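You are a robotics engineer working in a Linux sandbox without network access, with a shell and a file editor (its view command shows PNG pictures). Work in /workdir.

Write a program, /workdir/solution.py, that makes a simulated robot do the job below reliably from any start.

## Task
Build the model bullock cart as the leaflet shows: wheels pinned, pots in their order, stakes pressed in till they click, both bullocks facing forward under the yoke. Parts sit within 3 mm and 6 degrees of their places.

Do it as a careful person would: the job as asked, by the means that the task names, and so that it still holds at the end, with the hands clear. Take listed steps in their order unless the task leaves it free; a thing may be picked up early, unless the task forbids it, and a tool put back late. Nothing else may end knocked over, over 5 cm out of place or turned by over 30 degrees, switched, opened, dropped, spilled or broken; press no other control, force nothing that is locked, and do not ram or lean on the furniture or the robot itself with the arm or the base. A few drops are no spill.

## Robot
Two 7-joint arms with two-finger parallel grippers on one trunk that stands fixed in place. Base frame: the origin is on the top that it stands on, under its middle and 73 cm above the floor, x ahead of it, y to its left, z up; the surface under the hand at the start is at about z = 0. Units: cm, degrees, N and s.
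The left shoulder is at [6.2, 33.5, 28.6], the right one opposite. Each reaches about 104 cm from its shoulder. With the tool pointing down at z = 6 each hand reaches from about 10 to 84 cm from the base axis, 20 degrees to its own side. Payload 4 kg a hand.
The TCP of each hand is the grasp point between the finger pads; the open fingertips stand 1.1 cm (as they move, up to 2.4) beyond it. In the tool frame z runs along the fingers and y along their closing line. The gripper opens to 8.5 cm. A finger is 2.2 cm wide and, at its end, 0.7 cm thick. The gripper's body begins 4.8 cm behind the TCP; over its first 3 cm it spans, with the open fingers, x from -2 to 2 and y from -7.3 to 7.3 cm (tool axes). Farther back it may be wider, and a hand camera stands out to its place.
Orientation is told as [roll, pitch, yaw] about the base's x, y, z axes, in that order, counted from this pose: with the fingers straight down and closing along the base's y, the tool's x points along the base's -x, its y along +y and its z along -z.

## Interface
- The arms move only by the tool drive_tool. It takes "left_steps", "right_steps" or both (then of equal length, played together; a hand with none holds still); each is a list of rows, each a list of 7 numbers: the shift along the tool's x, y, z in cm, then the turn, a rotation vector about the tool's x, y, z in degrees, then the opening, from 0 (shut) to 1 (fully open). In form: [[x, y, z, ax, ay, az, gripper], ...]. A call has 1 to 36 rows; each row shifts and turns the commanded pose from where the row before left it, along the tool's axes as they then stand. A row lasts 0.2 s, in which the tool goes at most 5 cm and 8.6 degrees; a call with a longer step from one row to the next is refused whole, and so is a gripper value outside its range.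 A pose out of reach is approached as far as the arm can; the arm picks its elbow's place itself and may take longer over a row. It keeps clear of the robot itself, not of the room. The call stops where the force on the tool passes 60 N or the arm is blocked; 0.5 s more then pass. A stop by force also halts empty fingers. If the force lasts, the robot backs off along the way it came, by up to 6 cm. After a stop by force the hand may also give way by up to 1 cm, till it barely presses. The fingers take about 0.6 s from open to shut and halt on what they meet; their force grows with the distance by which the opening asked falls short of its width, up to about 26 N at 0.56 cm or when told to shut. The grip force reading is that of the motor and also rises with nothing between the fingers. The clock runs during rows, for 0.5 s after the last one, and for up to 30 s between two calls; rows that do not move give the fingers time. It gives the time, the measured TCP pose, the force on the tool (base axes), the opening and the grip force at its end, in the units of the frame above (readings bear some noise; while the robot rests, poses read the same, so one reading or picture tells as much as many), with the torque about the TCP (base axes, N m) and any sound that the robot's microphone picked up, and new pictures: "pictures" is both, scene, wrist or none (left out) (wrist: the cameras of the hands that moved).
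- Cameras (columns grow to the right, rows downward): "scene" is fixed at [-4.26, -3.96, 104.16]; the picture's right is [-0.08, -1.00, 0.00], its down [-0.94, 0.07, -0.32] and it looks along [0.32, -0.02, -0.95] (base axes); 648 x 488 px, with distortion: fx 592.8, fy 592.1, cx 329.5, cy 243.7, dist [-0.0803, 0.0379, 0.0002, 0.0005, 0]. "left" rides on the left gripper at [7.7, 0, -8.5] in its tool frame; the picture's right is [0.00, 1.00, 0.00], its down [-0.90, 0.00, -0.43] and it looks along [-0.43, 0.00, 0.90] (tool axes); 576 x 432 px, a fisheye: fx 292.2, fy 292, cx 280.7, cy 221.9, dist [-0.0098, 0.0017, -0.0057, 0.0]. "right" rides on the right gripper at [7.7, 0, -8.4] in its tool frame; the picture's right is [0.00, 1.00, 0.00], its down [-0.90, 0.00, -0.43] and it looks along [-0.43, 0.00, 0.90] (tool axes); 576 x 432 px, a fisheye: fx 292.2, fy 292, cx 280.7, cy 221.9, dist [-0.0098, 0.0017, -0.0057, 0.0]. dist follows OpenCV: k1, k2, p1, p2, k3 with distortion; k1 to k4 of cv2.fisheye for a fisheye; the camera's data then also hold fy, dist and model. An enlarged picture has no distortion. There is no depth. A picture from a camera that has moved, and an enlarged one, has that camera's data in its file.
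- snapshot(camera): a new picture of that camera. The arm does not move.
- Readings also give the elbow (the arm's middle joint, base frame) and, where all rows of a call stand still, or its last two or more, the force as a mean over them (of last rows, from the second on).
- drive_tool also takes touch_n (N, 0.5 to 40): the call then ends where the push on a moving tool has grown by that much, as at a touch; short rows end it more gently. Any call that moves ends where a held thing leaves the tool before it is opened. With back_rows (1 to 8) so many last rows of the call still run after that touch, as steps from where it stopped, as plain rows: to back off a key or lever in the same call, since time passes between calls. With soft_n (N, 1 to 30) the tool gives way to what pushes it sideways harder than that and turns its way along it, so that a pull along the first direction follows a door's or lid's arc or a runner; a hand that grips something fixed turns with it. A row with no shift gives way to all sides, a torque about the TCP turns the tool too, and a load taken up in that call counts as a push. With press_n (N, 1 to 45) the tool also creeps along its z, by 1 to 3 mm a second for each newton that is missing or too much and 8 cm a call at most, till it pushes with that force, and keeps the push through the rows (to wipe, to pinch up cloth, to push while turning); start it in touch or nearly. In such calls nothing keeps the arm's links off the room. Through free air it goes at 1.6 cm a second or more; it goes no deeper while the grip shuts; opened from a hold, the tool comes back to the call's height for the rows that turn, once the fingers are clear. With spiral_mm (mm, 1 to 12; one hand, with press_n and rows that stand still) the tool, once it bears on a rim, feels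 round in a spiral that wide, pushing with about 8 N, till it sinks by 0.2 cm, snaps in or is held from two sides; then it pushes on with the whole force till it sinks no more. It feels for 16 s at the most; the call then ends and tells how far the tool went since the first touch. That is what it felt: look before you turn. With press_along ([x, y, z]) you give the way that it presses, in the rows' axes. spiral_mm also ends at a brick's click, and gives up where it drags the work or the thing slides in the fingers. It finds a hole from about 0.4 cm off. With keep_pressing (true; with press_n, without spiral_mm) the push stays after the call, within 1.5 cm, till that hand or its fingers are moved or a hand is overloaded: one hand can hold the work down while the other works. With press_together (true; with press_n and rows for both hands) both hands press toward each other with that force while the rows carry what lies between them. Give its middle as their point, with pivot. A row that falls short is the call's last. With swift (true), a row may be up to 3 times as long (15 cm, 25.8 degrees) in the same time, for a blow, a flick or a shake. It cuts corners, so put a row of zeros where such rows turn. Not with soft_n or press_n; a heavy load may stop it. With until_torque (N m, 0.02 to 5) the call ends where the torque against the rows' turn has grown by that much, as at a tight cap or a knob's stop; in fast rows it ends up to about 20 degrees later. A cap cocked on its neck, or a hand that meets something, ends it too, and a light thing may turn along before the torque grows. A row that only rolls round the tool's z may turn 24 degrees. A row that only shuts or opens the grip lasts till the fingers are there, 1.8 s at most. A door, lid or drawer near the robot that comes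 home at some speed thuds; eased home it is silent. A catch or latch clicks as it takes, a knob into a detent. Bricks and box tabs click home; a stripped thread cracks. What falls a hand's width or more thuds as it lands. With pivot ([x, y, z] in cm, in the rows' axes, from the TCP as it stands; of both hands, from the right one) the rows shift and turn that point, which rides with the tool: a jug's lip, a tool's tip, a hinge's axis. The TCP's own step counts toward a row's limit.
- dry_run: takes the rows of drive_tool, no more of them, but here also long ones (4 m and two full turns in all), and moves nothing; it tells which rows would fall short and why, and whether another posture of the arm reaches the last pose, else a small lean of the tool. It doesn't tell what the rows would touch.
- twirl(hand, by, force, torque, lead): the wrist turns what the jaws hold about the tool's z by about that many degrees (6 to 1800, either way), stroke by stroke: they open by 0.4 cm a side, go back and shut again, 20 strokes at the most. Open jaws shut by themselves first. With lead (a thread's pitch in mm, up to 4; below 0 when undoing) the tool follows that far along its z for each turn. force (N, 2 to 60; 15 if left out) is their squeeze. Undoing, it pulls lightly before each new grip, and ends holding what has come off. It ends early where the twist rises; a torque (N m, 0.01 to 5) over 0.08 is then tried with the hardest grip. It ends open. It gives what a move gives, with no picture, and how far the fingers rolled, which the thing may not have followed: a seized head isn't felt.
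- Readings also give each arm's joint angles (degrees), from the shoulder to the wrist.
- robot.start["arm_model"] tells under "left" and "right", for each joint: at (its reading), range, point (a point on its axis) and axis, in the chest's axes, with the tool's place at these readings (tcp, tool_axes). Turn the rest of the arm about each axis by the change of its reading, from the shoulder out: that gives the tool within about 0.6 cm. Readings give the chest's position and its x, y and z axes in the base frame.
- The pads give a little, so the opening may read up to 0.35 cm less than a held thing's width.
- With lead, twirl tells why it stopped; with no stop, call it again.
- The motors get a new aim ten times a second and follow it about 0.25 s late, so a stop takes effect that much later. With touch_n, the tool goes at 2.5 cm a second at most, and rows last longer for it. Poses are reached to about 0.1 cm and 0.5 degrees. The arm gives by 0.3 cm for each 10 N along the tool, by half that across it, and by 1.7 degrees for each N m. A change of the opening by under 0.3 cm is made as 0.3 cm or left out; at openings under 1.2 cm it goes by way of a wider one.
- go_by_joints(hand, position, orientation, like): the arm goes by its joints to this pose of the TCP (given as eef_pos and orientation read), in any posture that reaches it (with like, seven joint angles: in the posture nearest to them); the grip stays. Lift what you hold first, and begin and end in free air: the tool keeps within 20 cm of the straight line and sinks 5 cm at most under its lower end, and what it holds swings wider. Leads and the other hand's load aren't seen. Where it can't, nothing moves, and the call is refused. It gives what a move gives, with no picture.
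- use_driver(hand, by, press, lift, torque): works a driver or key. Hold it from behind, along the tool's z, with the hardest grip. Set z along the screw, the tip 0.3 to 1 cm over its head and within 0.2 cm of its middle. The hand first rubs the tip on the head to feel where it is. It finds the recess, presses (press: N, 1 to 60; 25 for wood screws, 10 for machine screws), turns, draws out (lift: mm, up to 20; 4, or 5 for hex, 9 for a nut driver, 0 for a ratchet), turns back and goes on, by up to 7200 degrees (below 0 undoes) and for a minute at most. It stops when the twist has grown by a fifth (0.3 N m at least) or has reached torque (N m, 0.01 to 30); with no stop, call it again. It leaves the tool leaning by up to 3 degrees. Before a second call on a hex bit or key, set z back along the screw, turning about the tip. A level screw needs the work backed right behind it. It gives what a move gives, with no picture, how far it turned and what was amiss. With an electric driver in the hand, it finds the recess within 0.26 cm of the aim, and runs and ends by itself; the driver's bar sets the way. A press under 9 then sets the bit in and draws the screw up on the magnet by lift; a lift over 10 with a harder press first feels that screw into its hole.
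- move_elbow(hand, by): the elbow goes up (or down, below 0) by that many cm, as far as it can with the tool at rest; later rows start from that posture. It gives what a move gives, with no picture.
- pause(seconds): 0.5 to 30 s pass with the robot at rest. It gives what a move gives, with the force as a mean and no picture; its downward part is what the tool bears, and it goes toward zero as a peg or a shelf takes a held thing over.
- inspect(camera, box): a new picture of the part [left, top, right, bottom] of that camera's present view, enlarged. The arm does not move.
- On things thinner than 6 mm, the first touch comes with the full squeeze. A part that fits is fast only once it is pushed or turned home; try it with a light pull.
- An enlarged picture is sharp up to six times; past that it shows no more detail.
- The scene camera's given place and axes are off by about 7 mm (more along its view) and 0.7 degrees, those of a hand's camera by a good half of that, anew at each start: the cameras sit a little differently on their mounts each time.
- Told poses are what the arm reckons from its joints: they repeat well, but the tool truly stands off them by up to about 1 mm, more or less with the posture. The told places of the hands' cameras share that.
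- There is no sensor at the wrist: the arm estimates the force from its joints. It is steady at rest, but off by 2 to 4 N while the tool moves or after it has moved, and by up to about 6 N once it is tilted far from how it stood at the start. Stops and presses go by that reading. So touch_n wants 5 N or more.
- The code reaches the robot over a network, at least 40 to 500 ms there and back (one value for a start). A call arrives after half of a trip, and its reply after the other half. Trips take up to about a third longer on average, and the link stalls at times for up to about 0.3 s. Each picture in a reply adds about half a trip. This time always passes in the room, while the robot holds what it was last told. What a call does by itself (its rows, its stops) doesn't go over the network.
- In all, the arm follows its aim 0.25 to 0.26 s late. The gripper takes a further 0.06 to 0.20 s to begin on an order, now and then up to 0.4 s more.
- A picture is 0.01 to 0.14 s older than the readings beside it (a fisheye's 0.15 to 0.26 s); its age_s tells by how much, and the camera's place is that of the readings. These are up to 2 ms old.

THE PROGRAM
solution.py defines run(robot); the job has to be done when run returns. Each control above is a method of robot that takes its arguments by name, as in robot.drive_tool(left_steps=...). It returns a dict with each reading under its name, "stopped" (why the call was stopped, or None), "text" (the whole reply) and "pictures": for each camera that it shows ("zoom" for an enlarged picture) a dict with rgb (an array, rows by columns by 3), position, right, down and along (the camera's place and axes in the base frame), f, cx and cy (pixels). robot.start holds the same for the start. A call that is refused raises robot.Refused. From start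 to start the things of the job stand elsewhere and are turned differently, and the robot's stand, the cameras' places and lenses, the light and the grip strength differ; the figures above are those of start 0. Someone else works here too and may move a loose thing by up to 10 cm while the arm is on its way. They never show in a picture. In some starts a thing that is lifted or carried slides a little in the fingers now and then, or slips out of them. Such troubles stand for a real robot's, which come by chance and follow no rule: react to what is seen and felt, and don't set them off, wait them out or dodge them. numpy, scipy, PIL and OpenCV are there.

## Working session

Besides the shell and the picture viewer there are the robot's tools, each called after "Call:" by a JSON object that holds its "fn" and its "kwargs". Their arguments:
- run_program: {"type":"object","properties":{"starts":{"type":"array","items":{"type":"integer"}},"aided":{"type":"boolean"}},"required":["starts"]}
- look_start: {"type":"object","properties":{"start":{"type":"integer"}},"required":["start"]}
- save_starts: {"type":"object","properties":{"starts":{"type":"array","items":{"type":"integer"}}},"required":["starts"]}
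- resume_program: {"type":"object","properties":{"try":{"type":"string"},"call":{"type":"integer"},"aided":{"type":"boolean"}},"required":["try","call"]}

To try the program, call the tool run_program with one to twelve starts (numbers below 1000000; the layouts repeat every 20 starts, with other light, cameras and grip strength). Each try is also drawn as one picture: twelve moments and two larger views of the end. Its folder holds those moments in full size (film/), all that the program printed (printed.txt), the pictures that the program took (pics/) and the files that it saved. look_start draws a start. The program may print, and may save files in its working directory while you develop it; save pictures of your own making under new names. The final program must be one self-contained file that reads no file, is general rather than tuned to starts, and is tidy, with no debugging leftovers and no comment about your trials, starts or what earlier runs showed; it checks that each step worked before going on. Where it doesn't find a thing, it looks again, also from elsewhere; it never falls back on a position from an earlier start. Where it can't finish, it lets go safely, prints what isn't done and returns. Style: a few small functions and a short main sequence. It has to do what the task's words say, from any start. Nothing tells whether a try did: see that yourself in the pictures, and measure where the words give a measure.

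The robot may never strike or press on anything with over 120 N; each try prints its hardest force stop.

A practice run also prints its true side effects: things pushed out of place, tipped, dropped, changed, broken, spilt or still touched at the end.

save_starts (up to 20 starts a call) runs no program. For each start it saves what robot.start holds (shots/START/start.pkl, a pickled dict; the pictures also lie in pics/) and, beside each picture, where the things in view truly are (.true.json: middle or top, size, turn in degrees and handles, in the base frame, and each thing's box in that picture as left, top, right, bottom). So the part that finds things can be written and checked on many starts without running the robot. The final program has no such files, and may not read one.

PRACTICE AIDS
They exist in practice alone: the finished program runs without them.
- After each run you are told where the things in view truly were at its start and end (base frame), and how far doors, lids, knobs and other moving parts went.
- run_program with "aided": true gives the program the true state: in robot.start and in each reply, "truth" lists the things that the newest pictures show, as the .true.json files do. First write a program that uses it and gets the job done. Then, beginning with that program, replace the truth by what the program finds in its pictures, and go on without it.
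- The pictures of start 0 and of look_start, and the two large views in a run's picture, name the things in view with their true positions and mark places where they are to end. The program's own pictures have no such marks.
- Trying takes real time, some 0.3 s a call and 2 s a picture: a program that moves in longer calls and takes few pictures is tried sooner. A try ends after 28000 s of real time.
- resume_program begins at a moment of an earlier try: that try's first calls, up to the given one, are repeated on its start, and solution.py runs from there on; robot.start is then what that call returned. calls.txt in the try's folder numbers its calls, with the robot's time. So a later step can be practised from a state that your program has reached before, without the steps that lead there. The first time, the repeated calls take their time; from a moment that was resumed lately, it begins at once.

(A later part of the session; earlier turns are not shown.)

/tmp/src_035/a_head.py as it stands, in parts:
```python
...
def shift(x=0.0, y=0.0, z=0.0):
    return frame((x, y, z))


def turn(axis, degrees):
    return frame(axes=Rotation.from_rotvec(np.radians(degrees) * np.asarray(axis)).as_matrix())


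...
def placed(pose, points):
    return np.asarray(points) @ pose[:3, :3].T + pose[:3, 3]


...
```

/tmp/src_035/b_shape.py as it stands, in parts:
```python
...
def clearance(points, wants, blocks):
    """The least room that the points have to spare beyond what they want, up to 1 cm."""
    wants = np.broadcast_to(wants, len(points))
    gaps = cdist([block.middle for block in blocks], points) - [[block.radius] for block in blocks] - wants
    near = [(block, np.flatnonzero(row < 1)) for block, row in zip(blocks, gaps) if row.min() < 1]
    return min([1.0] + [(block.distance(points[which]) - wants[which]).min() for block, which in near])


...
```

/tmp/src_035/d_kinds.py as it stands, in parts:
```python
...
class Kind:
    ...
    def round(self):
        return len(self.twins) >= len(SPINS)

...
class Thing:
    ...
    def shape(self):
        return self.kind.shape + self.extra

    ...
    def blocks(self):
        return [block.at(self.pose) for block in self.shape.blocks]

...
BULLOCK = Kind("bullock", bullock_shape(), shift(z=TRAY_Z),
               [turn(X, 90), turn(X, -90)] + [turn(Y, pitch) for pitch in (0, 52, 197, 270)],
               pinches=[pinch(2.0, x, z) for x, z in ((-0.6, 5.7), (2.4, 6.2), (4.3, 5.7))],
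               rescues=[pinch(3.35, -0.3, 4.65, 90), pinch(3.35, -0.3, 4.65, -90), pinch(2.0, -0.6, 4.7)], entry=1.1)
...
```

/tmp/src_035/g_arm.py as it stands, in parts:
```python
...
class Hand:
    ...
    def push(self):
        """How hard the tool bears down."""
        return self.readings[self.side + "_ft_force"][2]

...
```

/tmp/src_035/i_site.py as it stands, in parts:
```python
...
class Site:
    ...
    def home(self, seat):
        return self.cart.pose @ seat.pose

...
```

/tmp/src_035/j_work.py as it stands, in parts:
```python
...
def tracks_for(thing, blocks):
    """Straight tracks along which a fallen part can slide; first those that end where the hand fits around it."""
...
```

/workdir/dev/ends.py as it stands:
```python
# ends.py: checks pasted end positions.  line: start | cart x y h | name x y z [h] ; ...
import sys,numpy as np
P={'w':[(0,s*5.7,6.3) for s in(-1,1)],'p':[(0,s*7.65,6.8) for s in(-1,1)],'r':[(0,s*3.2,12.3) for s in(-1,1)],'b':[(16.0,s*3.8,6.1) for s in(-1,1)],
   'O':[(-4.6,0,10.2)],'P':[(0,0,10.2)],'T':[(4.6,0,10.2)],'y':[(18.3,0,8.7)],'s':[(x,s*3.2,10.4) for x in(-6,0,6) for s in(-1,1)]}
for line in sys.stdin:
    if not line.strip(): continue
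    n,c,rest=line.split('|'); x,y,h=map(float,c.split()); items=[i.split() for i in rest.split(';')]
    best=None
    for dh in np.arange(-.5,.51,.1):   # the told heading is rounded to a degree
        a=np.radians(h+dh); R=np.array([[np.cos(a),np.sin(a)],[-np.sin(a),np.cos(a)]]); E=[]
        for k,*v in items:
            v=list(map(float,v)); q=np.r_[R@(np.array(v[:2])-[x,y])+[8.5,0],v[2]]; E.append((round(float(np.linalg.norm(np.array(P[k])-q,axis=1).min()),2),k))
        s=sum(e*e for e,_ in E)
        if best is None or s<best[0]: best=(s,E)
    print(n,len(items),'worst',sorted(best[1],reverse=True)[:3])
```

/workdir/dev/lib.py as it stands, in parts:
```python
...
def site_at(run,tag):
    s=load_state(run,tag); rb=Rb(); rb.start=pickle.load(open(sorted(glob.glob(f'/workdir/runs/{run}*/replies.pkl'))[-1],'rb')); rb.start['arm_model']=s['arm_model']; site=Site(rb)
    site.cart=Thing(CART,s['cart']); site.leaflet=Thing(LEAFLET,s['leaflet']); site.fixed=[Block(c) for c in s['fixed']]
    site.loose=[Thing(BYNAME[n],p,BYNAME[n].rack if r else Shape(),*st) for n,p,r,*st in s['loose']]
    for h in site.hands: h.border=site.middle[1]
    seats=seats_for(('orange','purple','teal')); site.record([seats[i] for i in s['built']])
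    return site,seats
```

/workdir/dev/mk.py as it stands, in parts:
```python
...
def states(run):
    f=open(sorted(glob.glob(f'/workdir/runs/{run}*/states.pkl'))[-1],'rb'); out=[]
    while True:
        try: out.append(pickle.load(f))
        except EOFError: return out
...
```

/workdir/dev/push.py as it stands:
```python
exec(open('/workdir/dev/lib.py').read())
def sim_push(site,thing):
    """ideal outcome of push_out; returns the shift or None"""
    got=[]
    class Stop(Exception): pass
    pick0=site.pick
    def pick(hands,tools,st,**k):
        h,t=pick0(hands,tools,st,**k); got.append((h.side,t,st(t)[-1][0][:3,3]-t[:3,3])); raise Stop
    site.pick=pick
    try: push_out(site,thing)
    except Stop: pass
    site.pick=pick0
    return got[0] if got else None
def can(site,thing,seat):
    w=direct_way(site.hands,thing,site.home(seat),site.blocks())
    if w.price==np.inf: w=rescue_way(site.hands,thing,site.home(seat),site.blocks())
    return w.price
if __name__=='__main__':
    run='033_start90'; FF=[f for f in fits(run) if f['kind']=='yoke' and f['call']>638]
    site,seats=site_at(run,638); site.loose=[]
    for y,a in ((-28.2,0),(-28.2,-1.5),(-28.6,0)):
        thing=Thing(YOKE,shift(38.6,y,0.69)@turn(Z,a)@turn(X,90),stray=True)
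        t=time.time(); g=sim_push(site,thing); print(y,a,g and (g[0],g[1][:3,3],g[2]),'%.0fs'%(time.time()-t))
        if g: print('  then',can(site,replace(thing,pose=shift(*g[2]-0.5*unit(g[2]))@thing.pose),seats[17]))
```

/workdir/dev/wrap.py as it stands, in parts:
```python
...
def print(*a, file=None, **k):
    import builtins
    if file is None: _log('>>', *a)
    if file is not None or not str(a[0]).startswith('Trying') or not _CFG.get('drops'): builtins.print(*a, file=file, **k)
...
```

View /workdir/v/end_a.png

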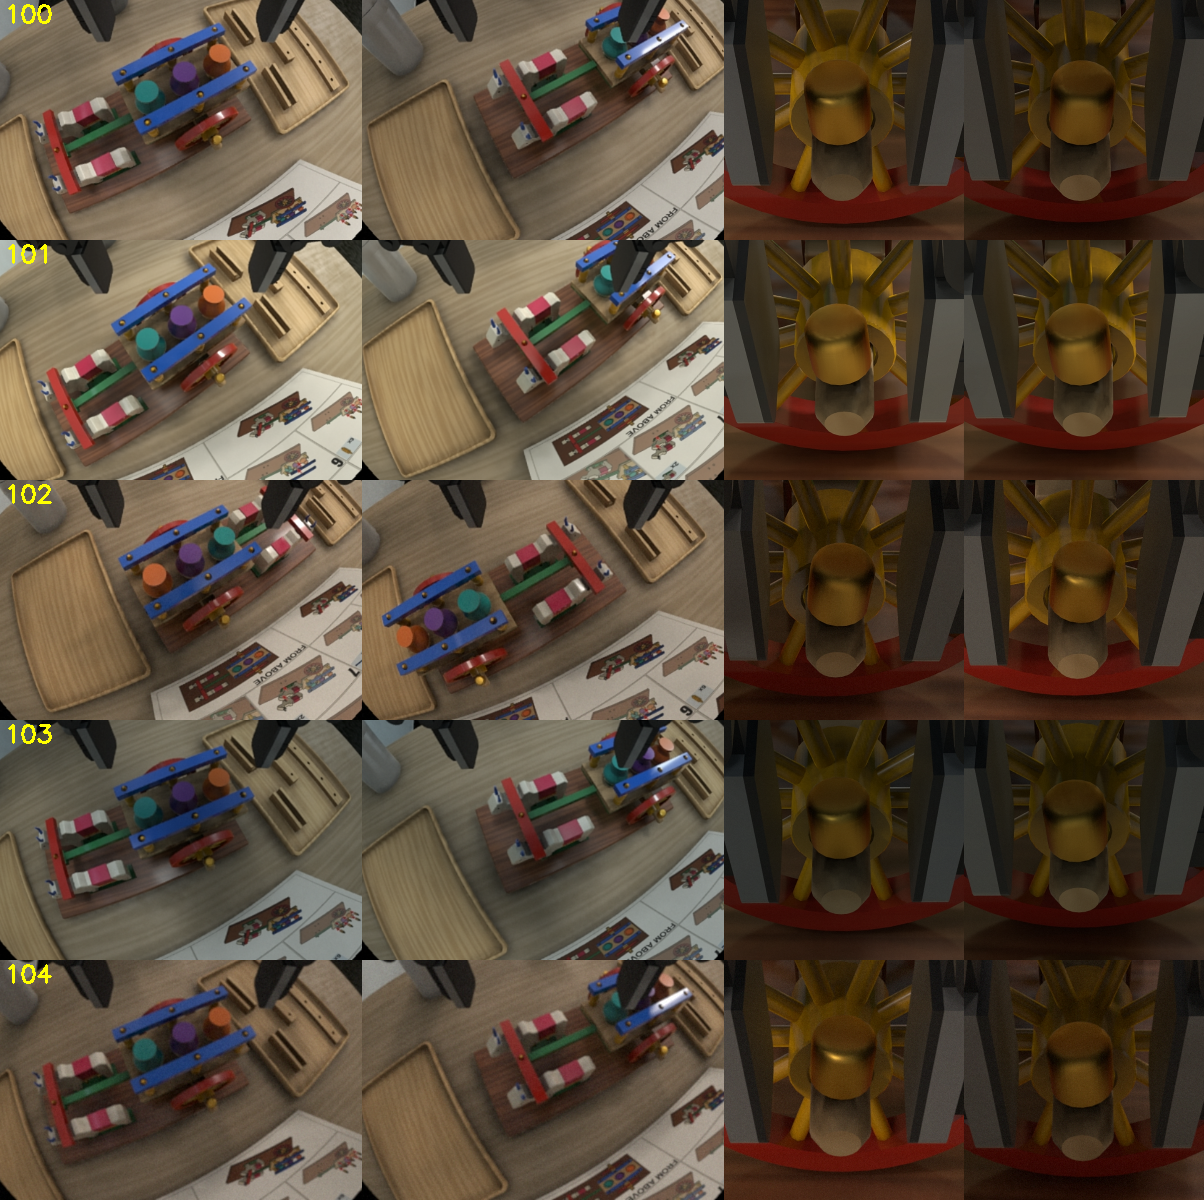

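View /workdir/v/end_b.png

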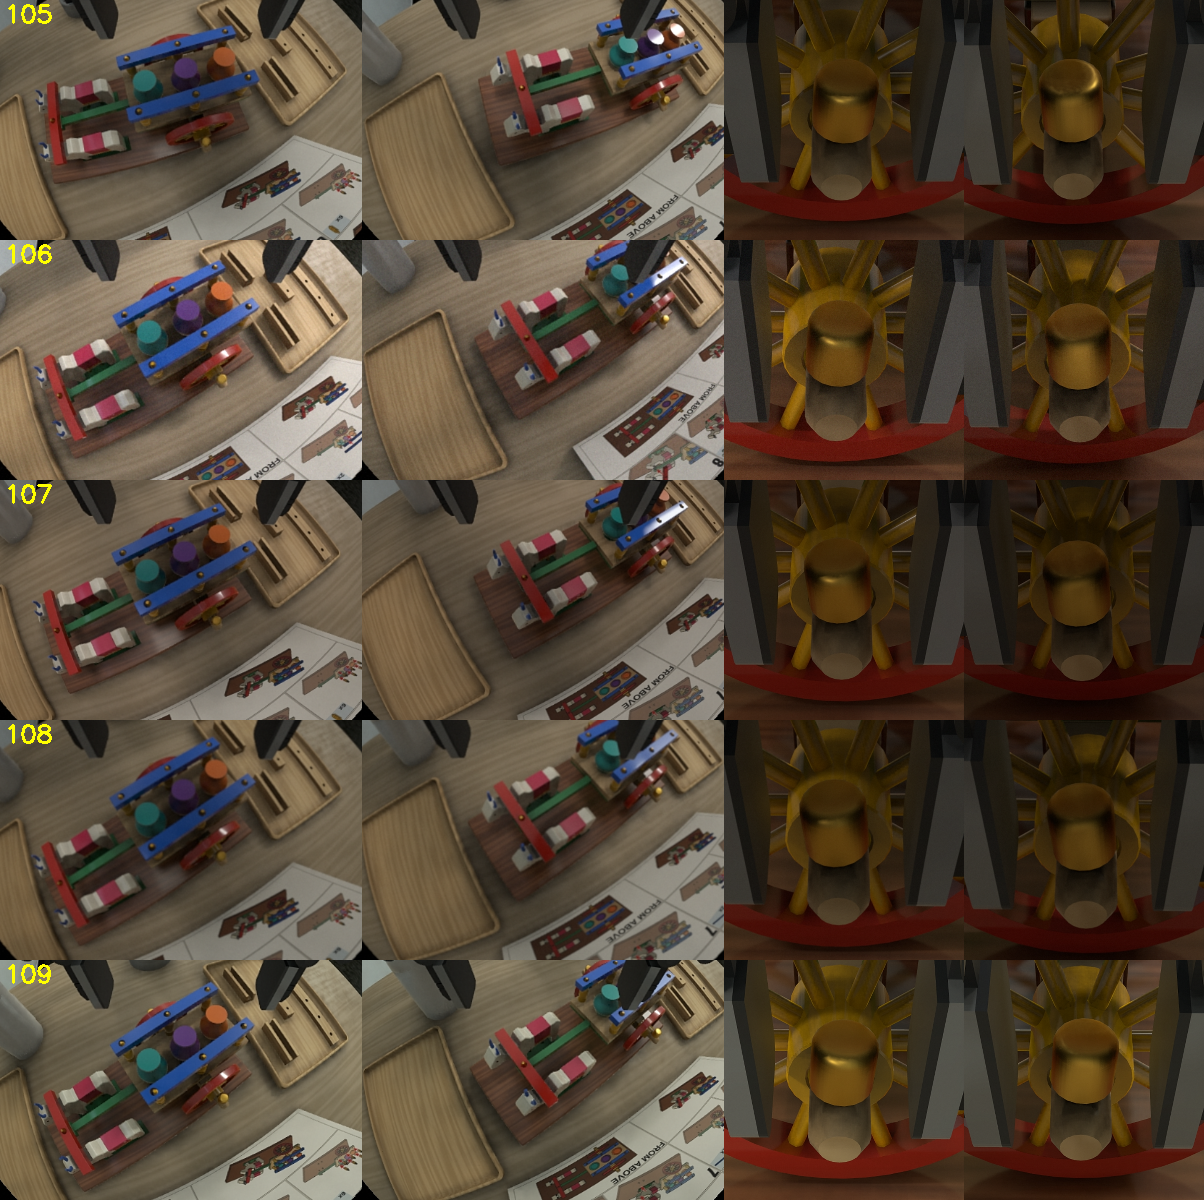

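Call:
{"fn": "run_program", "kwargs": {"starts": [110,111,112,113,114,115,116,117,118,119]}}

```text
start 110: the program ran to its end; ended at 888 s after 695 calls; force stops 0; side effects: none; picture: runs/037_start110/film.png
truly, at the start (base frame, cm): cart body middle [37.6, -10.9, 4.8], turned -92.0 degrees; cart wheel middle [28.2, 15.3, 5.1], turned 0.0 degrees; brass linchpin middle [33.0, 20.8, 2.2], turned 0.0 degrees; side rail middle [30.5, -47.5, 1.1], turned 0.0 degrees; toy bullock middle [29.1, -38.6, 5.1], turned 0.0 degrees; cart wheel middle [42.2, 15.3, 5.1], turned 0.0 degrees; brass linchpin middle [37.4, 20.8, 2.2], turned 0.0 degrees; side rail middle [30.5, -43.3, 1.1], turned 0.0 degrees; toy bullock middle [29.1, -33.4, 5.1], turned 0.0 degrees; orange pot middle [46.1, -34.4, 3.1], turned 0.0 degrees; purple pot middle [46.0, -46.8, 3.1], turned 0.0 degrees; teal pot middle [46.0, -40.6, 3.1], turned 0.0 degrees; red yoke middle [41.2, -38.0, 1.1], turned 0.0 degrees; yellow stake middle [24.2, 27.5, 3.5], turned 0.0 degrees; yellow stake middle [28.6, 27.5, 3.5], turned 0.0 degrees; yellow stake middle [33.0, 27.5, 3.5], turned 0.0 degrees
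truly, at the end (base frame, cm): cart body middle [37.6, -10.9, 4.8], turned -92.0 degrees; cart wheel middle [43.7, -2.6, 6.3], turned -92.0 degrees; brass linchpin middle [30.3, -2.1, 6.8], turned -168.0 degrees; side rail middle [34.7, -2.3, 12.3], turned 88.0 degrees; toy bullock middle [41.2, -18.5, 6.1], turned -92.0 degrees; cart wheel middle [32.2, -2.1, 6.3], turned -92.0 degrees; brass linchpin middle [45.6, -2.7, 6.8], turned 13.0 degrees; side rail middle [41.1, -2.5, 12.3], turned 88.0 degrees; toy bullock middle [33.4, -18.2, 6.1], turned -92.0 degrees; orange pot middle [38.1, 2.3, 10.2], turned 43.0 degrees; purple pot middle [37.9, -2.4, 10.2], turned 58.0 degrees; teal pot middle [37.7, -6.9, 10.2], turned 57.0 degrees; red yoke middle [37.1, -20.7, 8.7], turned 88.0 degrees; yellow stake middle [40.9, -8.5, 10.4], turned 12.0 degrees; yellow stake middle [41.1, -2.5, 10.4], turned -17.0 degrees; yellow stake middle [41.3, 3.5, 10.4], turned 27.0 degrees

start 111: the program ran to its end; ended at 1570 s after 1010 calls; force stops 0; side effects: none; picture: runs/037_start111/film.png
truly, at the start (base frame, cm): cart body middle [38.2, 4.6, 4.8], turned -84.0 degrees; cart wheel middle [28.6, 30.9, 5.1], turned 2.0 degrees; brass linchpin middle [33.1, 36.6, 2.2], turned 2.0 degrees; side rail middle [30.9, -33.4, 1.1], turned -1.0 degrees; toy bullock middle [29.5, -24.6, 5.1], turned -1.0 degrees; cart wheel middle [42.6, 31.4, 5.1], turned 2.0 degrees; brass linchpin middle [37.5, 36.8, 2.2], turned 2.0 degrees; side rail middle [30.9, -29.2, 1.1], turned -1.0 degrees; toy bullock middle [29.6, -19.4, 5.1], turned -1.0 degrees; orange pot middle [46.5, -20.4, 3.1], turned -1.0 degrees; purple pot middle [46.4, -32.8, 3.1], turned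 -1.0 degrees; teal pot middle [46.5, -26.6, 3.1], turned -1.0 degrees; red yoke middle [41.6, -24.0, 1.1], turned -1.0 degrees; yellow stake middle [24.1, 42.9, 3.5], turned 2.0 degrees; yellow stake middle [28.5, 43.1, 3.5], turned 2.0 degrees; yellow stake middle [32.9, 43.3, 3.5], turned 2.0 degrees
truly, at the end (base frame, cm): cart body middle [38.2, 4.6, 4.8], turned -84.0 degrees; cart wheel middle [43.0, 13.7, 6.3], turned -84.0 degrees; brass linchpin middle [29.7, 12.2, 6.8], turned 174.0 degrees; side rail middle [34.1, 12.7, 12.3], turned 96.0 degrees; toy bullock middle [42.8, -2.4, 6.1], turned -84.0 degrees; cart wheel middle [31.6, 12.4, 6.3], turned -84.0 degrees; brass linchpin middle [44.8, 13.9, 6.8], turned 9.0 degrees; side rail middle [40.4, 13.4, 12.3], turned 97.0 degrees; toy bullock middle [35.2, -3.2, 6.1], turned -84.0 degrees; orange pot middle [36.8, 17.6, 10.2], turned 66.0 degrees; purple pot middle [37.3, 13.0, 10.2], turned 65.0 degrees; teal pot middle [37.7, 8.5, 10.2], turned 37.0 degrees; red yoke middle [39.2, -5.1, 8.7], turned -84.0 degrees; yellow stake middle [41.1, 7.4, 10.4], turned -67.0 degrees; yellow stake middle [40.5, 13.4, 10.4], turned -37.0 degrees; yellow stake middle [39.8, 19.4, 10.4], turned 8.0 degrees
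Trying again: the wheel slipped from the left hand's grip.
Trying again: the fingers did not get around the rail.
Trying again: the yoke slipped from the right hand's grip.

start 112: the program ran to its end; ended at 849 s after 672 calls; force stops 0; side effects: none; picture: runs/037_start112/film.png
truly, at the start (base frame, cm): cart body middle [32.6, -5.0, 4.8], turned -95.0 degrees; cart wheel middle [24.0, 18.5, 5.1], turned 0.0 degrees; brass linchpin middle [28.8, 24.0, 2.2], turned 0.0 degrees; side rail middle [26.8, -42.2, 1.1], turned 0.0 degrees; toy bullock middle [25.4, -33.4, 5.1], turned 0.0 degrees; cart wheel middle [38.0, 18.5, 5.1], turned 0.0 degrees; brass linchpin middle [33.2, 24.0, 2.2], turned 0.0 degrees; side rail middle [26.8, -38.0, 1.1], turned 0.0 degrees; toy bullock middle [25.4, -28.2, 5.1], turned 0.0 degrees; orange pot middle [42.3, -29.0, 3.1], turned 0.0 degrees; purple pot middle [42.3, -41.4, 3.1], turned 0.0 degrees; teal pot middle [42.3, -35.2, 3.1], turned 0.0 degrees; red yoke middle [37.4, -32.7, 1.1], turned 0.0 degrees; yellow stake middle [20.0, 30.7, 3.5], turned 0.0 degrees; yellow stake middle [24.4, 30.7, 3.5], turned 0.0 degrees; yellow stake middle [28.8, 30.7, 3.5], turned 0.0 degrees
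truly, at the end (base frame, cm): cart body middle [32.6, -5.0, 4.8], turned -95.0 degrees; cart wheel middle [39.0, 3.0, 6.3], turned -95.0 degrees; brass linchpin middle [40.9, 2.8, 6.8], turned -5.0 degrees; side rail middle [30.2, 3.7, 12.3], turned 85.0 degrees; toy bullock middle [35.7, -12.8, 6.1], turned -95.0 degrees; cart wheel middle [27.7, 4.0, 6.3], turned -95.0 degrees; brass linchpin middle [25.7, 4.2, 6.8], turned -65.0 degrees; side rail middle [36.6, 3.2, 12.3], turned 85.0 degrees; toy bullock middle [28.1, -12.1, 6.1], turned -95.0 degrees; orange pot middle [33.8, 8.0, 10.2], turned 55.0 degrees; purple pot middle [33.3, 3.5, 10.2], turned 69.0 degrees; teal pot middle [32.9, -1.1, 10.2], turned 55.0 degrees; red yoke middle [31.7, -14.7, 8.7], turned -95.0 degrees; yellow stake middle [36.0, -2.8, 10.4], turned -21.0 degrees; yellow stake middle [36.5, 3.2, 10.4], turned -5.0 degrees; yellow stake middle [37.1, 9.2, 10.4], turned -35.0 degrees

start 113: the program ran to its end; ended at 1035 s after 701 calls; force stops 0; side effects: none; picture: runs/037_start113/film.png
truly, at the start (base frame, cm): cart body middle [30.0, -14.1, 4.8], turned -93.0 degrees; cart wheel middle [23.0, 9.5, 5.1], turned 2.0 degrees; brass linchpin middle [27.6, 15.1, 2.2], turned 2.0 degrees; side rail middle [26.8, -51.0, 1.1], turned 1.0 degrees; toy bullock middle [25.2, -42.2, 5.1], turned 1.0 degrees; cart wheel middle [37.0, 10.0, 5.1], turned 2.0 degrees; brass linchpin middle [32.0, 15.3, 2.2], turned 2.0 degrees; side rail middle [26.7, -46.8, 1.1], turned 1.0 degrees; toy bullock middle [25.1, -37.0, 5.1], turned 1.0 degrees; orange pot middle [42.1, -37.6, 3.1], turned 1.0 degrees; purple pot middle [42.3, -50.0, 3.1], turned 1.0 degrees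; teal pot middle [42.2, -43.8, 3.1], turned 1.0 degrees; red yoke middle [37.3, -41.4, 1.1], turned 1.0 degrees; yellow stake middle [18.5, 21.5, 3.5], turned 2.0 degrees; yellow stake middle [22.9, 21.7, 3.5], turned 2.0 degrees; yellow stake middle [27.3, 21.8, 3.5], turned 2.0 degrees
truly, at the end (base frame, cm): cart body middle [30.0, -14.2, 4.8], turned -93.0 degrees; cart wheel middle [36.1, -6.0, 6.3], turned -93.0 degrees; brass linchpin middle [38.1, -6.1, 6.8], turned 43.0 degrees; side rail middle [27.2, -5.5, 12.3], turned 87.0 degrees; toy bullock middle [25.8, -21.6, 6.1], turned -93.0 degrees; cart wheel middle [24.7, -5.4, 6.3], turned -93.0 degrees; brass linchpin middle [22.7, -5.3, 6.8], turned -31.0 degrees; side rail middle [33.6, -5.8, 12.3], turned 87.0 degrees; toy bullock middle [33.4, -22.0, 6.1], turned -93.0 degrees; orange pot middle [30.6, -1.1, 10.2], turned 58.0 degrees; purple pot middle [30.5, -5.7, 10.2], turned 73.0 degrees; teal pot middle [30.1, -10.2, 10.2], turned 58.0 degrees; red yoke middle [29.5, -23.9, 8.7], turned 87.0 degrees; yellow stake middle [33.3, -11.8, 10.4], turned 45.0 degrees; yellow stake middle [33.6, -5.8, 10.4], turned 14.0 degrees; yellow stake middle [33.9, 0.2, 10.4], turned 14.0 degrees

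start 114: the program ran to its end; ended at 886 s after 678 calls; force stops 0; side effects: none; picture: runs/037_start114/film.png
truly, at the start (base frame, cm): cart body middle [37.8, -9.2, 4.8], turned -92.0 degrees; cart wheel middle [28.6, 14.6, 5.1], turned 0.0 degrees; brass linchpin middle [33.5, 20.1, 2.2], turned 0.0 degrees; side rail middle [31.1, -46.7, 1.1], turned 4.0 degrees; toy bullock middle [29.1, -38.0, 5.1], turned 4.0 degrees; cart wheel middle [42.6, 14.6, 5.1], turned 0.0 degrees; brass linchpin middle [37.9, 20.1, 2.2], turned 0.0 degrees; side rail middle [30.8, -42.5, 1.1], turned 4.0 degrees; toy bullock middle [28.7, -32.8, 5.1], turned 4.0 degrees; orange pot middle [45.7, -32.5, 3.1], turned 4.0 degrees; purple pot middle [46.5, -44.8, 3.1], turned 4.0 degrees; teal pot middle [46.1, -38.6, 3.1], turned 4.0 degrees; red yoke middle [41.0, -36.5, 1.1], turned 4.0 degrees; yellow stake middle [24.7, 26.8, 3.5], turned 0.0 degrees; yellow stake middle [29.1, 26.8, 3.5], turned 0.0 degrees; yellow stake middle [33.5, 26.8, 3.5], turned 0.0 degrees
truly, at the end (base frame, cm): cart body middle [37.8, -9.3, 4.8], turned -92.0 degrees; cart wheel middle [43.7, -0.9, 6.3], turned -92.0 degrees; brass linchpin middle [45.7, -1.0, 6.8], turned 27.0 degrees; side rail middle [34.8, -0.8, 12.3], turned 88.0 degrees; toy bullock middle [33.8, -16.6, 6.1], turned -92.0 degrees; cart wheel middle [32.3, -0.6, 6.3], turned -92.0 degrees; brass linchpin middle [30.4, -0.5, 6.8], turned -17.0 degrees; side rail middle [41.2, -0.9, 12.3], turned 88.0 degrees; toy bullock middle [41.4, -16.9, 6.1], turned -93.0 degrees; orange pot middle [38.2, 3.8, 10.2], turned 47.0 degrees; purple pot middle [38.1, -0.7, 10.2], turned 62.0 degrees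; teal pot middle [37.8, -5.3, 10.2], turned 48.0 degrees; red yoke middle [37.5, -19.0, 8.7], turned 87.0 degrees; yellow stake middle [41.0, -6.9, 10.4], turned 13.0 degrees; yellow stake middle [41.2, -0.9, 10.4], turned -2.0 degrees; yellow stake middle [41.4, 5.1, 10.4], turned 28.0 degrees

start 115: the program ran to its end; ended at 1657 s after 978 calls; force stops 0; side effects: none; picture: runs/037_start115/film.png
truly, at the start (base frame, cm): cart body middle [39.8, 0.0, 4.8], turned -80.0 degrees; cart wheel middle [27.0, 26.2, 5.1], turned -3.0 degrees; brass linchpin middle [32.1, 31.4, 2.2], turned -3.0 degrees; side rail middle [31.8, -37.2, 1.1], turned 0.0 degrees; toy bullock middle [30.4, -28.4, 5.1], turned 0.0 degrees; cart wheel middle [41.0, 25.5, 5.1], turned -3.0 degrees; brass linchpin middle [36.5, 31.2, 2.2], turned -3.0 degrees; side rail middle [31.8, -33.0, 1.1], turned 0.0 degrees; toy bullock middle [30.4, -23.2, 5.1], turned 0.0 degrees; orange pot middle [47.3, -24.0, 3.1], turned 0.0 degrees; purple pot middle [47.3, -36.4, 3.1], turned 0.0 degrees; teal pot middle [47.3, -30.2, 3.1], turned 0.0 degrees; red yoke middle [42.4, -27.7, 1.1], turned 0.0 degrees; yellow stake middle [23.6, 38.5, 3.5], turned -3.0 degrees; yellow stake middle [28.0, 38.3, 3.5], turned -3.0 degrees; yellow stake middle [32.4, 38.1, 3.5], turned -3.0 degrees
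truly, at the end (base frame, cm): cart body middle [39.9, 0.0, 4.8], turned -80.0 degrees; cart wheel middle [43.9, 9.3, 6.3], turned -80.0 degrees; brass linchpin middle [45.9, 9.7, 6.8], turned -6.0 degrees; side rail middle [35.1, 7.8, 12.3], turned 101.0 degrees; toy bullock middle [28.8, -25.9, 5.2], turned 2.0 degrees; cart wheel middle [32.7, 7.3, 6.3], turned -80.0 degrees; brass linchpin middle [30.7, 6.9, 6.8], turned -52.0 degrees; side rail middle [41.4, 8.9, 12.3], turned 100.0 degrees; toy bullock middle [30.4, -23.2, 5.1], turned 2.0 degrees; orange pot middle [37.4, 12.8, 10.2], turned 55.0 degrees; purple pot middle [38.4, 8.3, 10.2], turned 55.0 degrees; teal pot middle [39.2, 3.8, 10.2], turned 55.0 degrees; red yoke middle [42.4, -27.7, 1.1], turned 0.0 degrees; yellow stake middle [42.5, 3.0, 10.4], turned -4.0 degrees; yellow stake middle [41.5, 8.9, 10.4], turned -57.0 degrees; yellow stake middle [40.4, 14.8, 10.4], turned -8.0 degrees
Trying again: the wheel slipped from the left hand's grip.
Trying again: the bullock slipped from the right hand's grip.
Trying again: there was no way to take the bullock.
Trying again: there was no way to take the bullock.
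Trying again: there was no way to take the bullock.
Trying again: there was no way to take the bullock.
Trying again: there was no way to take the bullock.
Trying again: there was no way to take the bullock.
Trying again: there was no way to take the bullock.
Not finished: there was no way to take the bullock. Not built in: bullock, bullock, yoke.

start 116: the program ran to its end; ended at 1104 s after 715 calls; force stops 0; side effects: none; picture: runs/037_start116/film.png
truly, at the start (base frame, cm): cart body middle [38.3, -14.5, 4.8], turned -85.0 degrees; cart wheel middle [29.8, 9.8, 5.1], turned 0.0 degrees; brass linchpin middle [34.6, 15.3, 2.2], turned 0.0 degrees; side rail middle [31.2, -51.2, 1.1], turned -2.0 degrees; toy bullock middle [30.1, -42.3, 5.1], turned -2.0 degrees; cart wheel middle [43.8, 9.8, 5.1], turned 0.0 degrees; brass linchpin middle [39.0, 15.3, 2.2], turned 0.0 degrees; side rail middle [31.3, -47.0, 1.1], turned -2.0 degrees; toy bullock middle [30.3, -37.1, 5.1], turned -2.0 degrees; orange pot middle [47.2, -38.6, 3.1], turned -2.0 degrees; purple pot middle [46.7, -51.0, 3.1], turned -2.0 degrees; teal pot middle [46.9, -44.8, 3.1], turned -2.0 degrees; red yoke middle [42.2, -42.1, 1.1], turned -2.0 degrees; yellow stake middle [25.8, 22.0, 3.5], turned 0.0 degrees; yellow stake middle [30.2, 22.0, 3.5], turned 0.0 degrees; yellow stake middle [34.6, 22.0, 3.5], turned 0.0 degrees
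truly, at the end (base frame, cm): cart body middle [38.3, -14.5, 4.8], turned -85.0 degrees; cart wheel middle [43.3, -5.5, 6.3], turned -85.0 degrees; brass linchpin middle [29.9, -6.8, 6.8], turned -160.0 degrees; side rail middle [34.3, -6.4, 12.3], turned 95.0 degrees; toy bullock middle [42.8, -21.6, 6.1], turned -86.0 degrees; cart wheel middle [31.8, -6.6, 6.3], turned -85.0 degrees; brass linchpin middle [45.1, -5.4, 6.8], turned 33.0 degrees; side rail middle [40.7, -5.8, 12.3], turned 95.0 degrees; toy bullock middle [35.2, -22.3, 6.1], turned -84.0 degrees; orange pot middle [37.0, -1.4, 10.2], turned 48.0 degrees; purple pot middle [37.4, -6.1, 10.2], turned 63.0 degrees; teal pot middle [37.9, -10.7, 10.2], turned 48.0 degrees; red yoke middle [39.2, -24.3, 8.7], turned 95.0 degrees; yellow stake middle [41.2, -11.8, 10.4], turned 6.0 degrees; yellow stake middle [40.7, -5.8, 10.4], turned 35.0 degrees; yellow stake middle [40.1, 0.2, 10.4], turned 20.0 degrees

start 117: the program ran to its end; ended at 978 s after 671 calls; force stops 0; side effects: none; picture: runs/037_start117/film.png
truly, at the start (base frame, cm): cart body middle [31.9, -5.5, 4.8], turned -92.0 degrees; cart wheel middle [23.7, 18.0, 5.1], turned 1.0 degrees; brass linchpin middle [28.4, 23.6, 2.2], turned 1.0 degrees; side rail middle [26.7, -42.6, 1.1], turned 2.0 degrees; toy bullock middle [24.9, -33.9, 5.1], turned 2.0 degrees; cart wheel middle [37.7, 18.3, 5.1], turned 1.0 degrees; brass linchpin middle [32.8, 23.7, 2.2], turned 1.0 degrees; side rail middle [26.5, -38.4, 1.1], turned 2.0 degrees; toy bullock middle [24.8, -28.7, 5.1], turned 2.0 degrees; orange pot middle [41.8, -29.0, 3.1], turned 2.0 degrees; purple pot middle [42.1, -41.4, 3.1], turned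 2.0 degrees; teal pot middle [41.9, -35.2, 3.1], turned 2.0 degrees; red yoke middle [37.0, -32.8, 1.1], turned 2.0 degrees; yellow stake middle [19.5, 30.1, 3.5], turned 1.0 degrees; yellow stake middle [23.9, 30.2, 3.5], turned 1.0 degrees; yellow stake middle [28.3, 30.3, 3.5], turned 1.0 degrees
truly, at the end (base frame, cm): cart body middle [31.9, -5.5, 4.8], turned -92.0 degrees; cart wheel middle [38.0, 2.8, 6.3], turned -92.0 degrees; brass linchpin middle [39.8, 2.7, 6.8], turned -1.0 degrees; side rail middle [28.9, 3.1, 12.3], turned 88.0 degrees; toy bullock middle [35.4, -13.1, 6.1], turned -93.0 degrees; cart wheel middle [26.5, 3.3, 6.3], turned -92.0 degrees; brass linchpin middle [24.6, 3.3, 6.8], turned 179.0 degrees; side rail middle [35.4, 2.9, 12.3], turned 88.0 degrees; toy bullock middle [27.8, -12.9, 6.1], turned -92.0 degrees; orange pot middle [32.4, 7.6, 10.2], turned 60.0 degrees; purple pot middle [32.2, 3.1, 10.2], turned 74.0 degrees; teal pot middle [32.0, -1.6, 10.2], turned 59.0 degrees; red yoke middle [31.5, -15.3, 8.7], turned 88.0 degrees; yellow stake middle [35.2, -3.1, 10.4], turned -16.0 degrees; yellow stake middle [35.4, 2.9, 10.4], turned 13.0 degrees; yellow stake middle [35.6, 8.9, 10.4], turned -30.0 degrees

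start 118: the program ran to its end; ended at 981 s after 737 calls; force stops 0; side effects: none; picture: runs/037_start118/film.png
truly, at the start (base frame, cm): cart body middle [24.9, -15.9, 4.8], turned -87.0 degrees; cart wheel middle [19.7, 9.2, 5.1], turned 1.0 degrees; brass linchpin middle [24.4, 14.7, 2.2], turned 1.0 degrees; side rail middle [21.8, -52.2, 1.1], turned 0.0 degrees; toy bullock middle [20.4, -43.4, 5.1], turned 0.0 degrees; cart wheel middle [33.7, 9.3, 5.1], turned 1.0 degrees; brass linchpin middle [28.8, 14.8, 2.2], turned 1.0 degrees; side rail middle [21.8, -48.0, 1.1], turned 0.0 degrees; toy bullock middle [20.4, -38.2, 5.1], turned 0.0 degrees; orange pot middle [37.3, -39.0, 3.1], turned 0.0 degrees; purple pot middle [37.3, -51.4, 3.1], turned 0.0 degrees; teal pot middle [37.3, -45.2, 3.1], turned 0.0 degrees; red yoke middle [32.4, -42.7, 1.1], turned 0.0 degrees; yellow stake middle [15.5, 21.4, 3.5], turned 1.0 degrees; yellow stake middle [19.9, 21.4, 3.5], turned 1.0 degrees; yellow stake middle [24.3, 21.4, 3.5], turned 1.0 degrees
truly, at the end (base frame, cm): cart body middle [24.9, -15.9, 4.8], turned -87.0 degrees; cart wheel middle [30.2, -7.1, 6.3], turned -87.0 degrees; brass linchpin middle [32.1, -7.0, 6.8], turned 65.0 degrees; side rail middle [21.2, -7.7, 12.3], turned 93.0 degrees; toy bullock middle [21.5, -23.7, 6.1], turned -87.0 degrees; cart wheel middle [18.8, -7.8, 6.3], turned -87.0 degrees; brass linchpin middle [16.8, -7.9, 6.8], turned -132.0 degrees; side rail middle [27.6, -7.3, 12.3], turned 93.0 degrees; toy bullock middle [29.2, -23.3, 6.1], turned -87.0 degrees; orange pot middle [24.3, -2.9, 10.2], turned 78.0 degrees; purple pot middle [24.5, -7.5, 10.2], turned 78.0 degrees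; teal pot middle [24.7, -12.1, 10.2], turned 63.0 degrees; red yoke middle [25.5, -25.7, 8.7], turned 93.0 degrees; yellow stake middle [28.0, -13.3, 10.4], turned 18.0 degrees; yellow stake middle [27.7, -7.3, 10.4], turned 48.0 degrees; yellow stake middle [27.3, -1.3, 10.4], turned 4.0 degrees

start 119: the program ran to its end; ended at 863 s after 654 calls; force stops 0; side effects: none; picture: runs/037_start119/film.png
truly, at the start (base frame, cm): cart body middle [31.1, -4.7, 4.8], turned -92.0 degrees; cart wheel middle [24.8, 19.8, 5.1], turned 0.0 degrees; brass linchpin middle [29.6, 25.3, 2.2], turned 0.0 degrees; side rail middle [26.5, -41.6, 1.1], turned 2.0 degrees; toy bullock middle [24.8, -32.9, 5.1], turned 2.0 degrees; cart wheel middle [38.8, 19.8, 5.1], turned 0.0 degrees; brass linchpin middle [34.0, 25.3, 2.2], turned 0.0 degrees; side rail middle [26.4, -37.4, 1.1], turned 2.0 degrees; toy bullock middle [24.6, -27.7, 5.1], turned 2.0 degrees; orange pot middle [41.6, -27.9, 3.1], turned 2.0 degrees; purple pot middle [42.0, -40.3, 3.1], turned 2.0 degrees; teal pot middle [41.8, -34.1, 3.1], turned 2.0 degrees; red yoke middle [36.8, -31.8, 1.1], turned 2.0 degrees; yellow stake middle [20.8, 32.0, 3.5], turned 0.0 degrees; yellow stake middle [25.2, 32.0, 3.5], turned 0.0 degrees; yellow stake middle [29.6, 32.0, 3.5], turned 0.0 degrees
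truly, at the end (base frame, cm): cart body middle [31.1, -4.7, 4.8], turned -93.0 degrees; cart wheel middle [37.3, 3.5, 6.3], turned -92.0 degrees; brass linchpin middle [39.1, 3.4, 6.8], turned -2.0 degrees; side rail middle [28.2, 3.9, 12.3], turned 87.0 degrees; toy bullock middle [34.5, -12.4, 6.1], turned -93.0 degrees; cart wheel middle [25.8, 4.0, 6.3], turned -93.0 degrees; brass linchpin middle [23.8, 4.1, 6.8], turned -63.0 degrees; side rail middle [34.7, 3.6, 12.3], turned 87.0 degrees; toy bullock middle [26.9, -12.0, 6.1], turned -93.0 degrees; orange pot middle [31.7, 8.4, 10.2], turned 44.0 degrees; purple pot middle [31.5, 3.8, 10.2], turned 74.0 degrees; teal pot middle [31.3, -0.8, 10.2], turned 60.0 degrees; red yoke middle [30.7, -14.4, 8.7], turned -93.0 degrees; yellow stake middle [34.4, -2.4, 10.4], turned -35.0 degrees; yellow stake middle [34.7, 3.6, 10.4], turned -17.0 degrees; yellow stake middle [35.0, 9.6, 10.4], turned -32.0 degrees
```

```bash
cd /workdir; python3 dev/ends.py <<'EOF'
110|37.6 -10.9 -92|w 43.7 -2.6 6.3;p 30.3 -2.1 6.8;r 34.7 -2.3 12.3;b 41.2 -18.5 6.1;w 32.2 -2.1 6.3;p 45.6 -2.7 6.8;r 41.1 -2.5 12.3;b 33.4 -18.2 6.1;O 38.1 2.3 10.2;P 37.9 -2.4 10.2;T 37.7 -6.9 10.2;y 37.1 -20.7 8.7;s 40.9 -8.5 10.4;s 41.1 -2.5 10.4;s 41.3 3.5 10.4
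111|38.2 4.6 -84|w 43.0 13.7 6.3;p 29.7 12.2 6.8;r 34.1 12.7 12.3;b 42.8 -2.4 6.1;w 31.6 12.4 6.3;p 44.8 13.9 6.8;r 40.4 13.4 12.3;b 35.2 -3.2 6.1;O 36.8 17.6 10.2;P 37.3 13.0 10.2;T 37.7 8.5 10.2;y 39.2 -5.1 8.7;s 41.1 7.4 10.4;s 40.5 13.4 10.4;s 39.8 19.4 10.4
112|32.6 -5.0 -95|w 39.0 3.0 6.3;p 40.9 2.8 6.8;r 30.2 3.7 12.3;b 35.7 -12.8 6.1;w 27.7 4.0 6.3;p 25.7 4.2 6.8;r 36.6 3.2 12.3;b 28.1 -12.1 6.1;O 33.8 8.0 10.2;P 33.3 3.5 10.2;T 32.9 -1.1 10.2;y 31.7 -14.7 8.7;s 36.0 -2.8 10.4;s 36.5 3.2 10.4;s 37.1 9.2 10.4
113|30.0 -14.2 -93|w 36.1 -6.0 6.3;p 38.1 -6.1 6.8;r 27.2 -5.5 12.3;b 25.8 -21.6 6.1;w 24.7 -5.4 6.3;p 22.7 -5.3 6.8;r 33.6 -5.8 12.3;b 33.4 -22.0 6.1;O 30.6 -1.1 10.2;P 30.5 -5.7 10.2;T 30.1 -10.2 10.2;y 29.5 -23.9 8.7;s 33.3 -11.8 10.4;s 33.6 -5.8 10.4;s 33.9 0.2 10.4
114|37.8 -9.3 -92|w 43.7 -0.9 6.3;p 45.7 -1.0 6.8;r 34.8 -0.8 12.3;b 33.8 -16.6 6.1;w 32.3 -0.6 6.3;p 30.4 -0.5 6.8;r 41.2 -0.9 12.3;b 41.4 -16.9 6.1;O 38.2 3.8 10.2;P 38.1 -0.7 10.2;T 37.8 -5.3 10.2;y 37.5 -19.0 8.7;s 41.0 -6.9 10.4;s 41.2 -0.9 10.4;s 41.4 5.1 10.4
116|38.3 -14.5 -85|w 43.3 -5.5 6.3;p 29.9 -6.8 6.8;r 34.3 -6.4 12.3;b 42.8 -21.6 6.1;w 31.8 -6.6 6.3;p 45.1 -5.4 6.8;r 40.7 -5.8 12.3;b 35.2 -22.3 6.1;O 37.0 -1.4 10.2;P 37.4 -6.1 10.2;T 37.9 -10.7 10.2;y 39.2 -24.3 8.7;s 41.2 -11.8 10.4;s 40.7 -5.8 10.4;s 40.1 0.2 10.4
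117|31.9 -5.5 -92|w 38.0 2.8 6.3;p 39.8 2.7 6.8;r 28.9 3.1 12.3;b 35.4 -13.1 6.1;w 26.5 3.3 6.3;p 24.6 3.3 6.8;r 35.4 2.9 12.3;b 27.8 -12.9 6.1;O 32.4 7.6 10.2;P 32.2 3.1 10.2;T 32.0 -1.6 10.2;y 31.5 -15.3 8.7;s 35.2 -3.1 10.4;s 35.4 2.9 10.4;s 35.6 8.9 10.4
118|24.9 -15.9 -87|w 30.2 -7.1 6.3;p 32.1 -7.0 6.8;r 21.2 -7.7 12.3;b 21.5 -23.7 6.1;w 18.8 -7.8 6.3;p 16.8 -7.9 6.8;r 27.6 -7.3 12.3;b 29.2 -23.3 6.1;O 24.3 -2.9 10.2;P 24.5 -7.5 10.2;T 24.7 -12.1 10.2;y 25.5 -25.7 8.7;s 28.0 -13.3 10.4;s 27.7 -7.3 10.4;s 27.3 -1.3 10.4
119|31.1 -4.7 -93|w 37.3 3.5 6.3;p 39.1 3.4 6.8;r 28.2 3.9 12.3;b 34.5 -12.4 6.1;w 25.8 4.0 6.3;p 23.8 4.1 6.8;r 34.7 3.6 12.3;b 26.9 -12.0 6.1;O 31.7 8.4 10.2;P 31.5 3.8 10.2;T 31.3 -0.8 10.2;y 30.7 -14.4 8.7;s 34.4 -2.4 10.4;s 34.7 3.6 10.4;s 35.0 9.6 10.4
EOF
cp solution.py /tmp/solution_037.py; cp -r src /tmp/src_037
python3 - <<'EOF'
import glob,cv2,numpy as np
d='/workdir/runs/037_start115/pics/'
key=lambda f:int(f.split('/')[-1].split('_')[0])
w=sorted(glob.glob(d+'*_left.png')+glob.glob(d+'*_right.png'),key=key)[-3:]
print(w)
cv2.imwrite('/workdir/v/pic.png',np.hstack([cv2.rotate(cv2.imread(f),cv2.ROTATE_180) for f in w]))
EOF
awk 'NR>1{d=$2-p; if(d>14) print $1,$2,$4,d} {p=$2}' runs/037_start115/calls.txt | tail -20
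```

```text
110 15 worst [(0.12, 'y'), (0.12, 'b'), (0.11, 'T')]
111 15 worst [(0.09, 'p'), (0.08, 'T'), (0.07, 'y')]
112 15 worst [(0.08, 'p'), (0.07, 'y'), (0.06, 'r')]
113 15 worst [(0.14, 'T'), (0.13, 'b'), (0.1, 'b')]
114 15 worst [(0.15, 'T'), (0.12, 'P'), (0.1, 'y')]
116 15 worst [(0.13, 'w'), (0.12, 'P'), (0.1, 's')]
117 15 worst [(0.11, 'r'), (0.11, 'P'), (0.1, 'w')]
118 15 worst [(0.15, 'b'), (0.14, 'O'), (0.12, 'r')]
119 15 worst [(0.11, 'y'), (0.11, 'w'), (0.11, 'r')]
['/workdir/runs/037_start115/pics/1025_right.png', '/workdir/runs/037_start115/pics/1029_right.png', '/workdir/runs/037_start115/pics/1033_right.png']
5 22.3 go_by_joints 16.4
63 142.0 drive_tool 23.1
731 1006.4 drive_tool 31.5
770 1110.1 drive_tool 31.6
811 1221.2 drive_tool 31.5
853 1335.5 drive_tool 31.5
894 1441.2 drive_tool 30.5
935 1548.2 drive_tool 31.5
976 1653.5 drive_tool 31.4
```

View /workdir/v/pic.png

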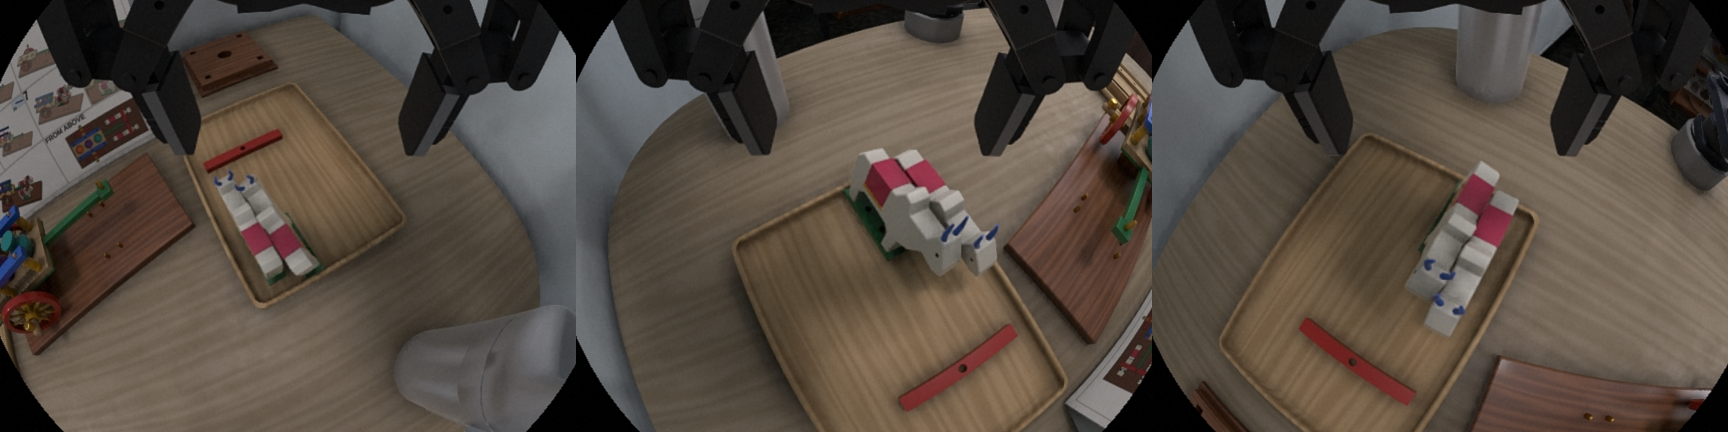

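```bash
cd /workdir; cat > dev/lean2.py <<'EOF'
__name__='x'; exec(open('/workdir/dev/push.py').read())
def scene(stagger,lean,gap=0.0):
    site,seats=site_at('031_start95','fill 15')
    a,b=sorted([t for t in site.loose if t.kind is BULLOCK],key=lambda t:t.pose[1,3])
    site.loose.remove(a)
    tilt=shift(y=1.13)@turn(X,-lean)@shift(y=-1.13)
    for d in np.arange(7,1.9,-0.05):
        pose=b.pose@shift(stagger,-d)@tilt
        if clearance(placed(pose,BULLOCK.shape.points),0,b.blocks)<gap: break
    return site,seats,Thing(BULLOCK,pose,stray=True),b
def options(site,seats,a,b):
    site.loose.append(a); out=[]
    for t in (a,b):
        for pl in (direct_way,rescue_way):
            w=pl(site.hands,t,site.home(seats[15]),site.blocks(t))
            if w.price<np.inf: out.append(('stray' if t is a else 'other',pl.__name__,round(w.price,1),w.grip.pose[:3,3].round(1).tolist())); break
    site.loose.remove(a); return out
EOF
cat > /tmp/p5.py <<'EOF'
exec(open('/workdir/dev/lean2.py').read())
print([s for s in os.listdir('/workdir/runs') if s.endswith('start95')] if (os:=__import__('os')) else 0)
site,seats,a,b=scene(-1.6,22); print(placed(a.pose,(1.9,0,4.5)),placed(b.pose,(1.9,0,4.5)))
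t=time.time(); print(options(site,seats,a,b),time.time()-t)
T=tracks_for(a,site.blocks()); print(len(T),[t[-1][:2].round(1).tolist() for t in T[:24]])
print(sim_push(site,a))
EOF
python3 - <<'EOF'
import pickle,glob
f=open(glob.glob('/workdir/runs/031_start95/states.pkl')[0],'rb'); o=[]
try:
    while True: o.append(pickle.load(f)['tag'])
except EOFError: print(o)
EOF
python3 /tmp/p5.py
```

```text
['fill 0', 'fill 1', 'fill 2', 'fill 3', 'fill 4', 'fill 5', 'fill 6', 'fill 7', 'fill 8', 'fill 9', 'fill 10', 'fill 11', 'fill 12', 'fill 13', 'fill 14', 'fill 15', 'fill 16', 'fill 17']
['031_start95']
[ 28.73 -25.83   5.18] [ 30.33 -23.15   5.09]
[] 11.231090307235718
86 [[-1.7, -3.6], [-0.7, -3.9], [0.3, -4.0], [1.4, -3.8], [2.3, -3.3], [-5.8, -4.0], [-4.5, -5.3], [-3.0, -6.3], [-1.2, -6.9], [0.6, -7.0], [2.4, -6.6], [4.0, -5.8], [5.3, -4.5], [-2.6, -3.1], [6.3, -3.0], [-7.1, -8.4], [-4.7, -9.9], [-2.0, -10.8], [0.9, -11.0], [3.7, -10.4], [6.3, -9.0], [8.4, -7.1], [9.9, -4.7], [-6.0, -12.7]]
None
```

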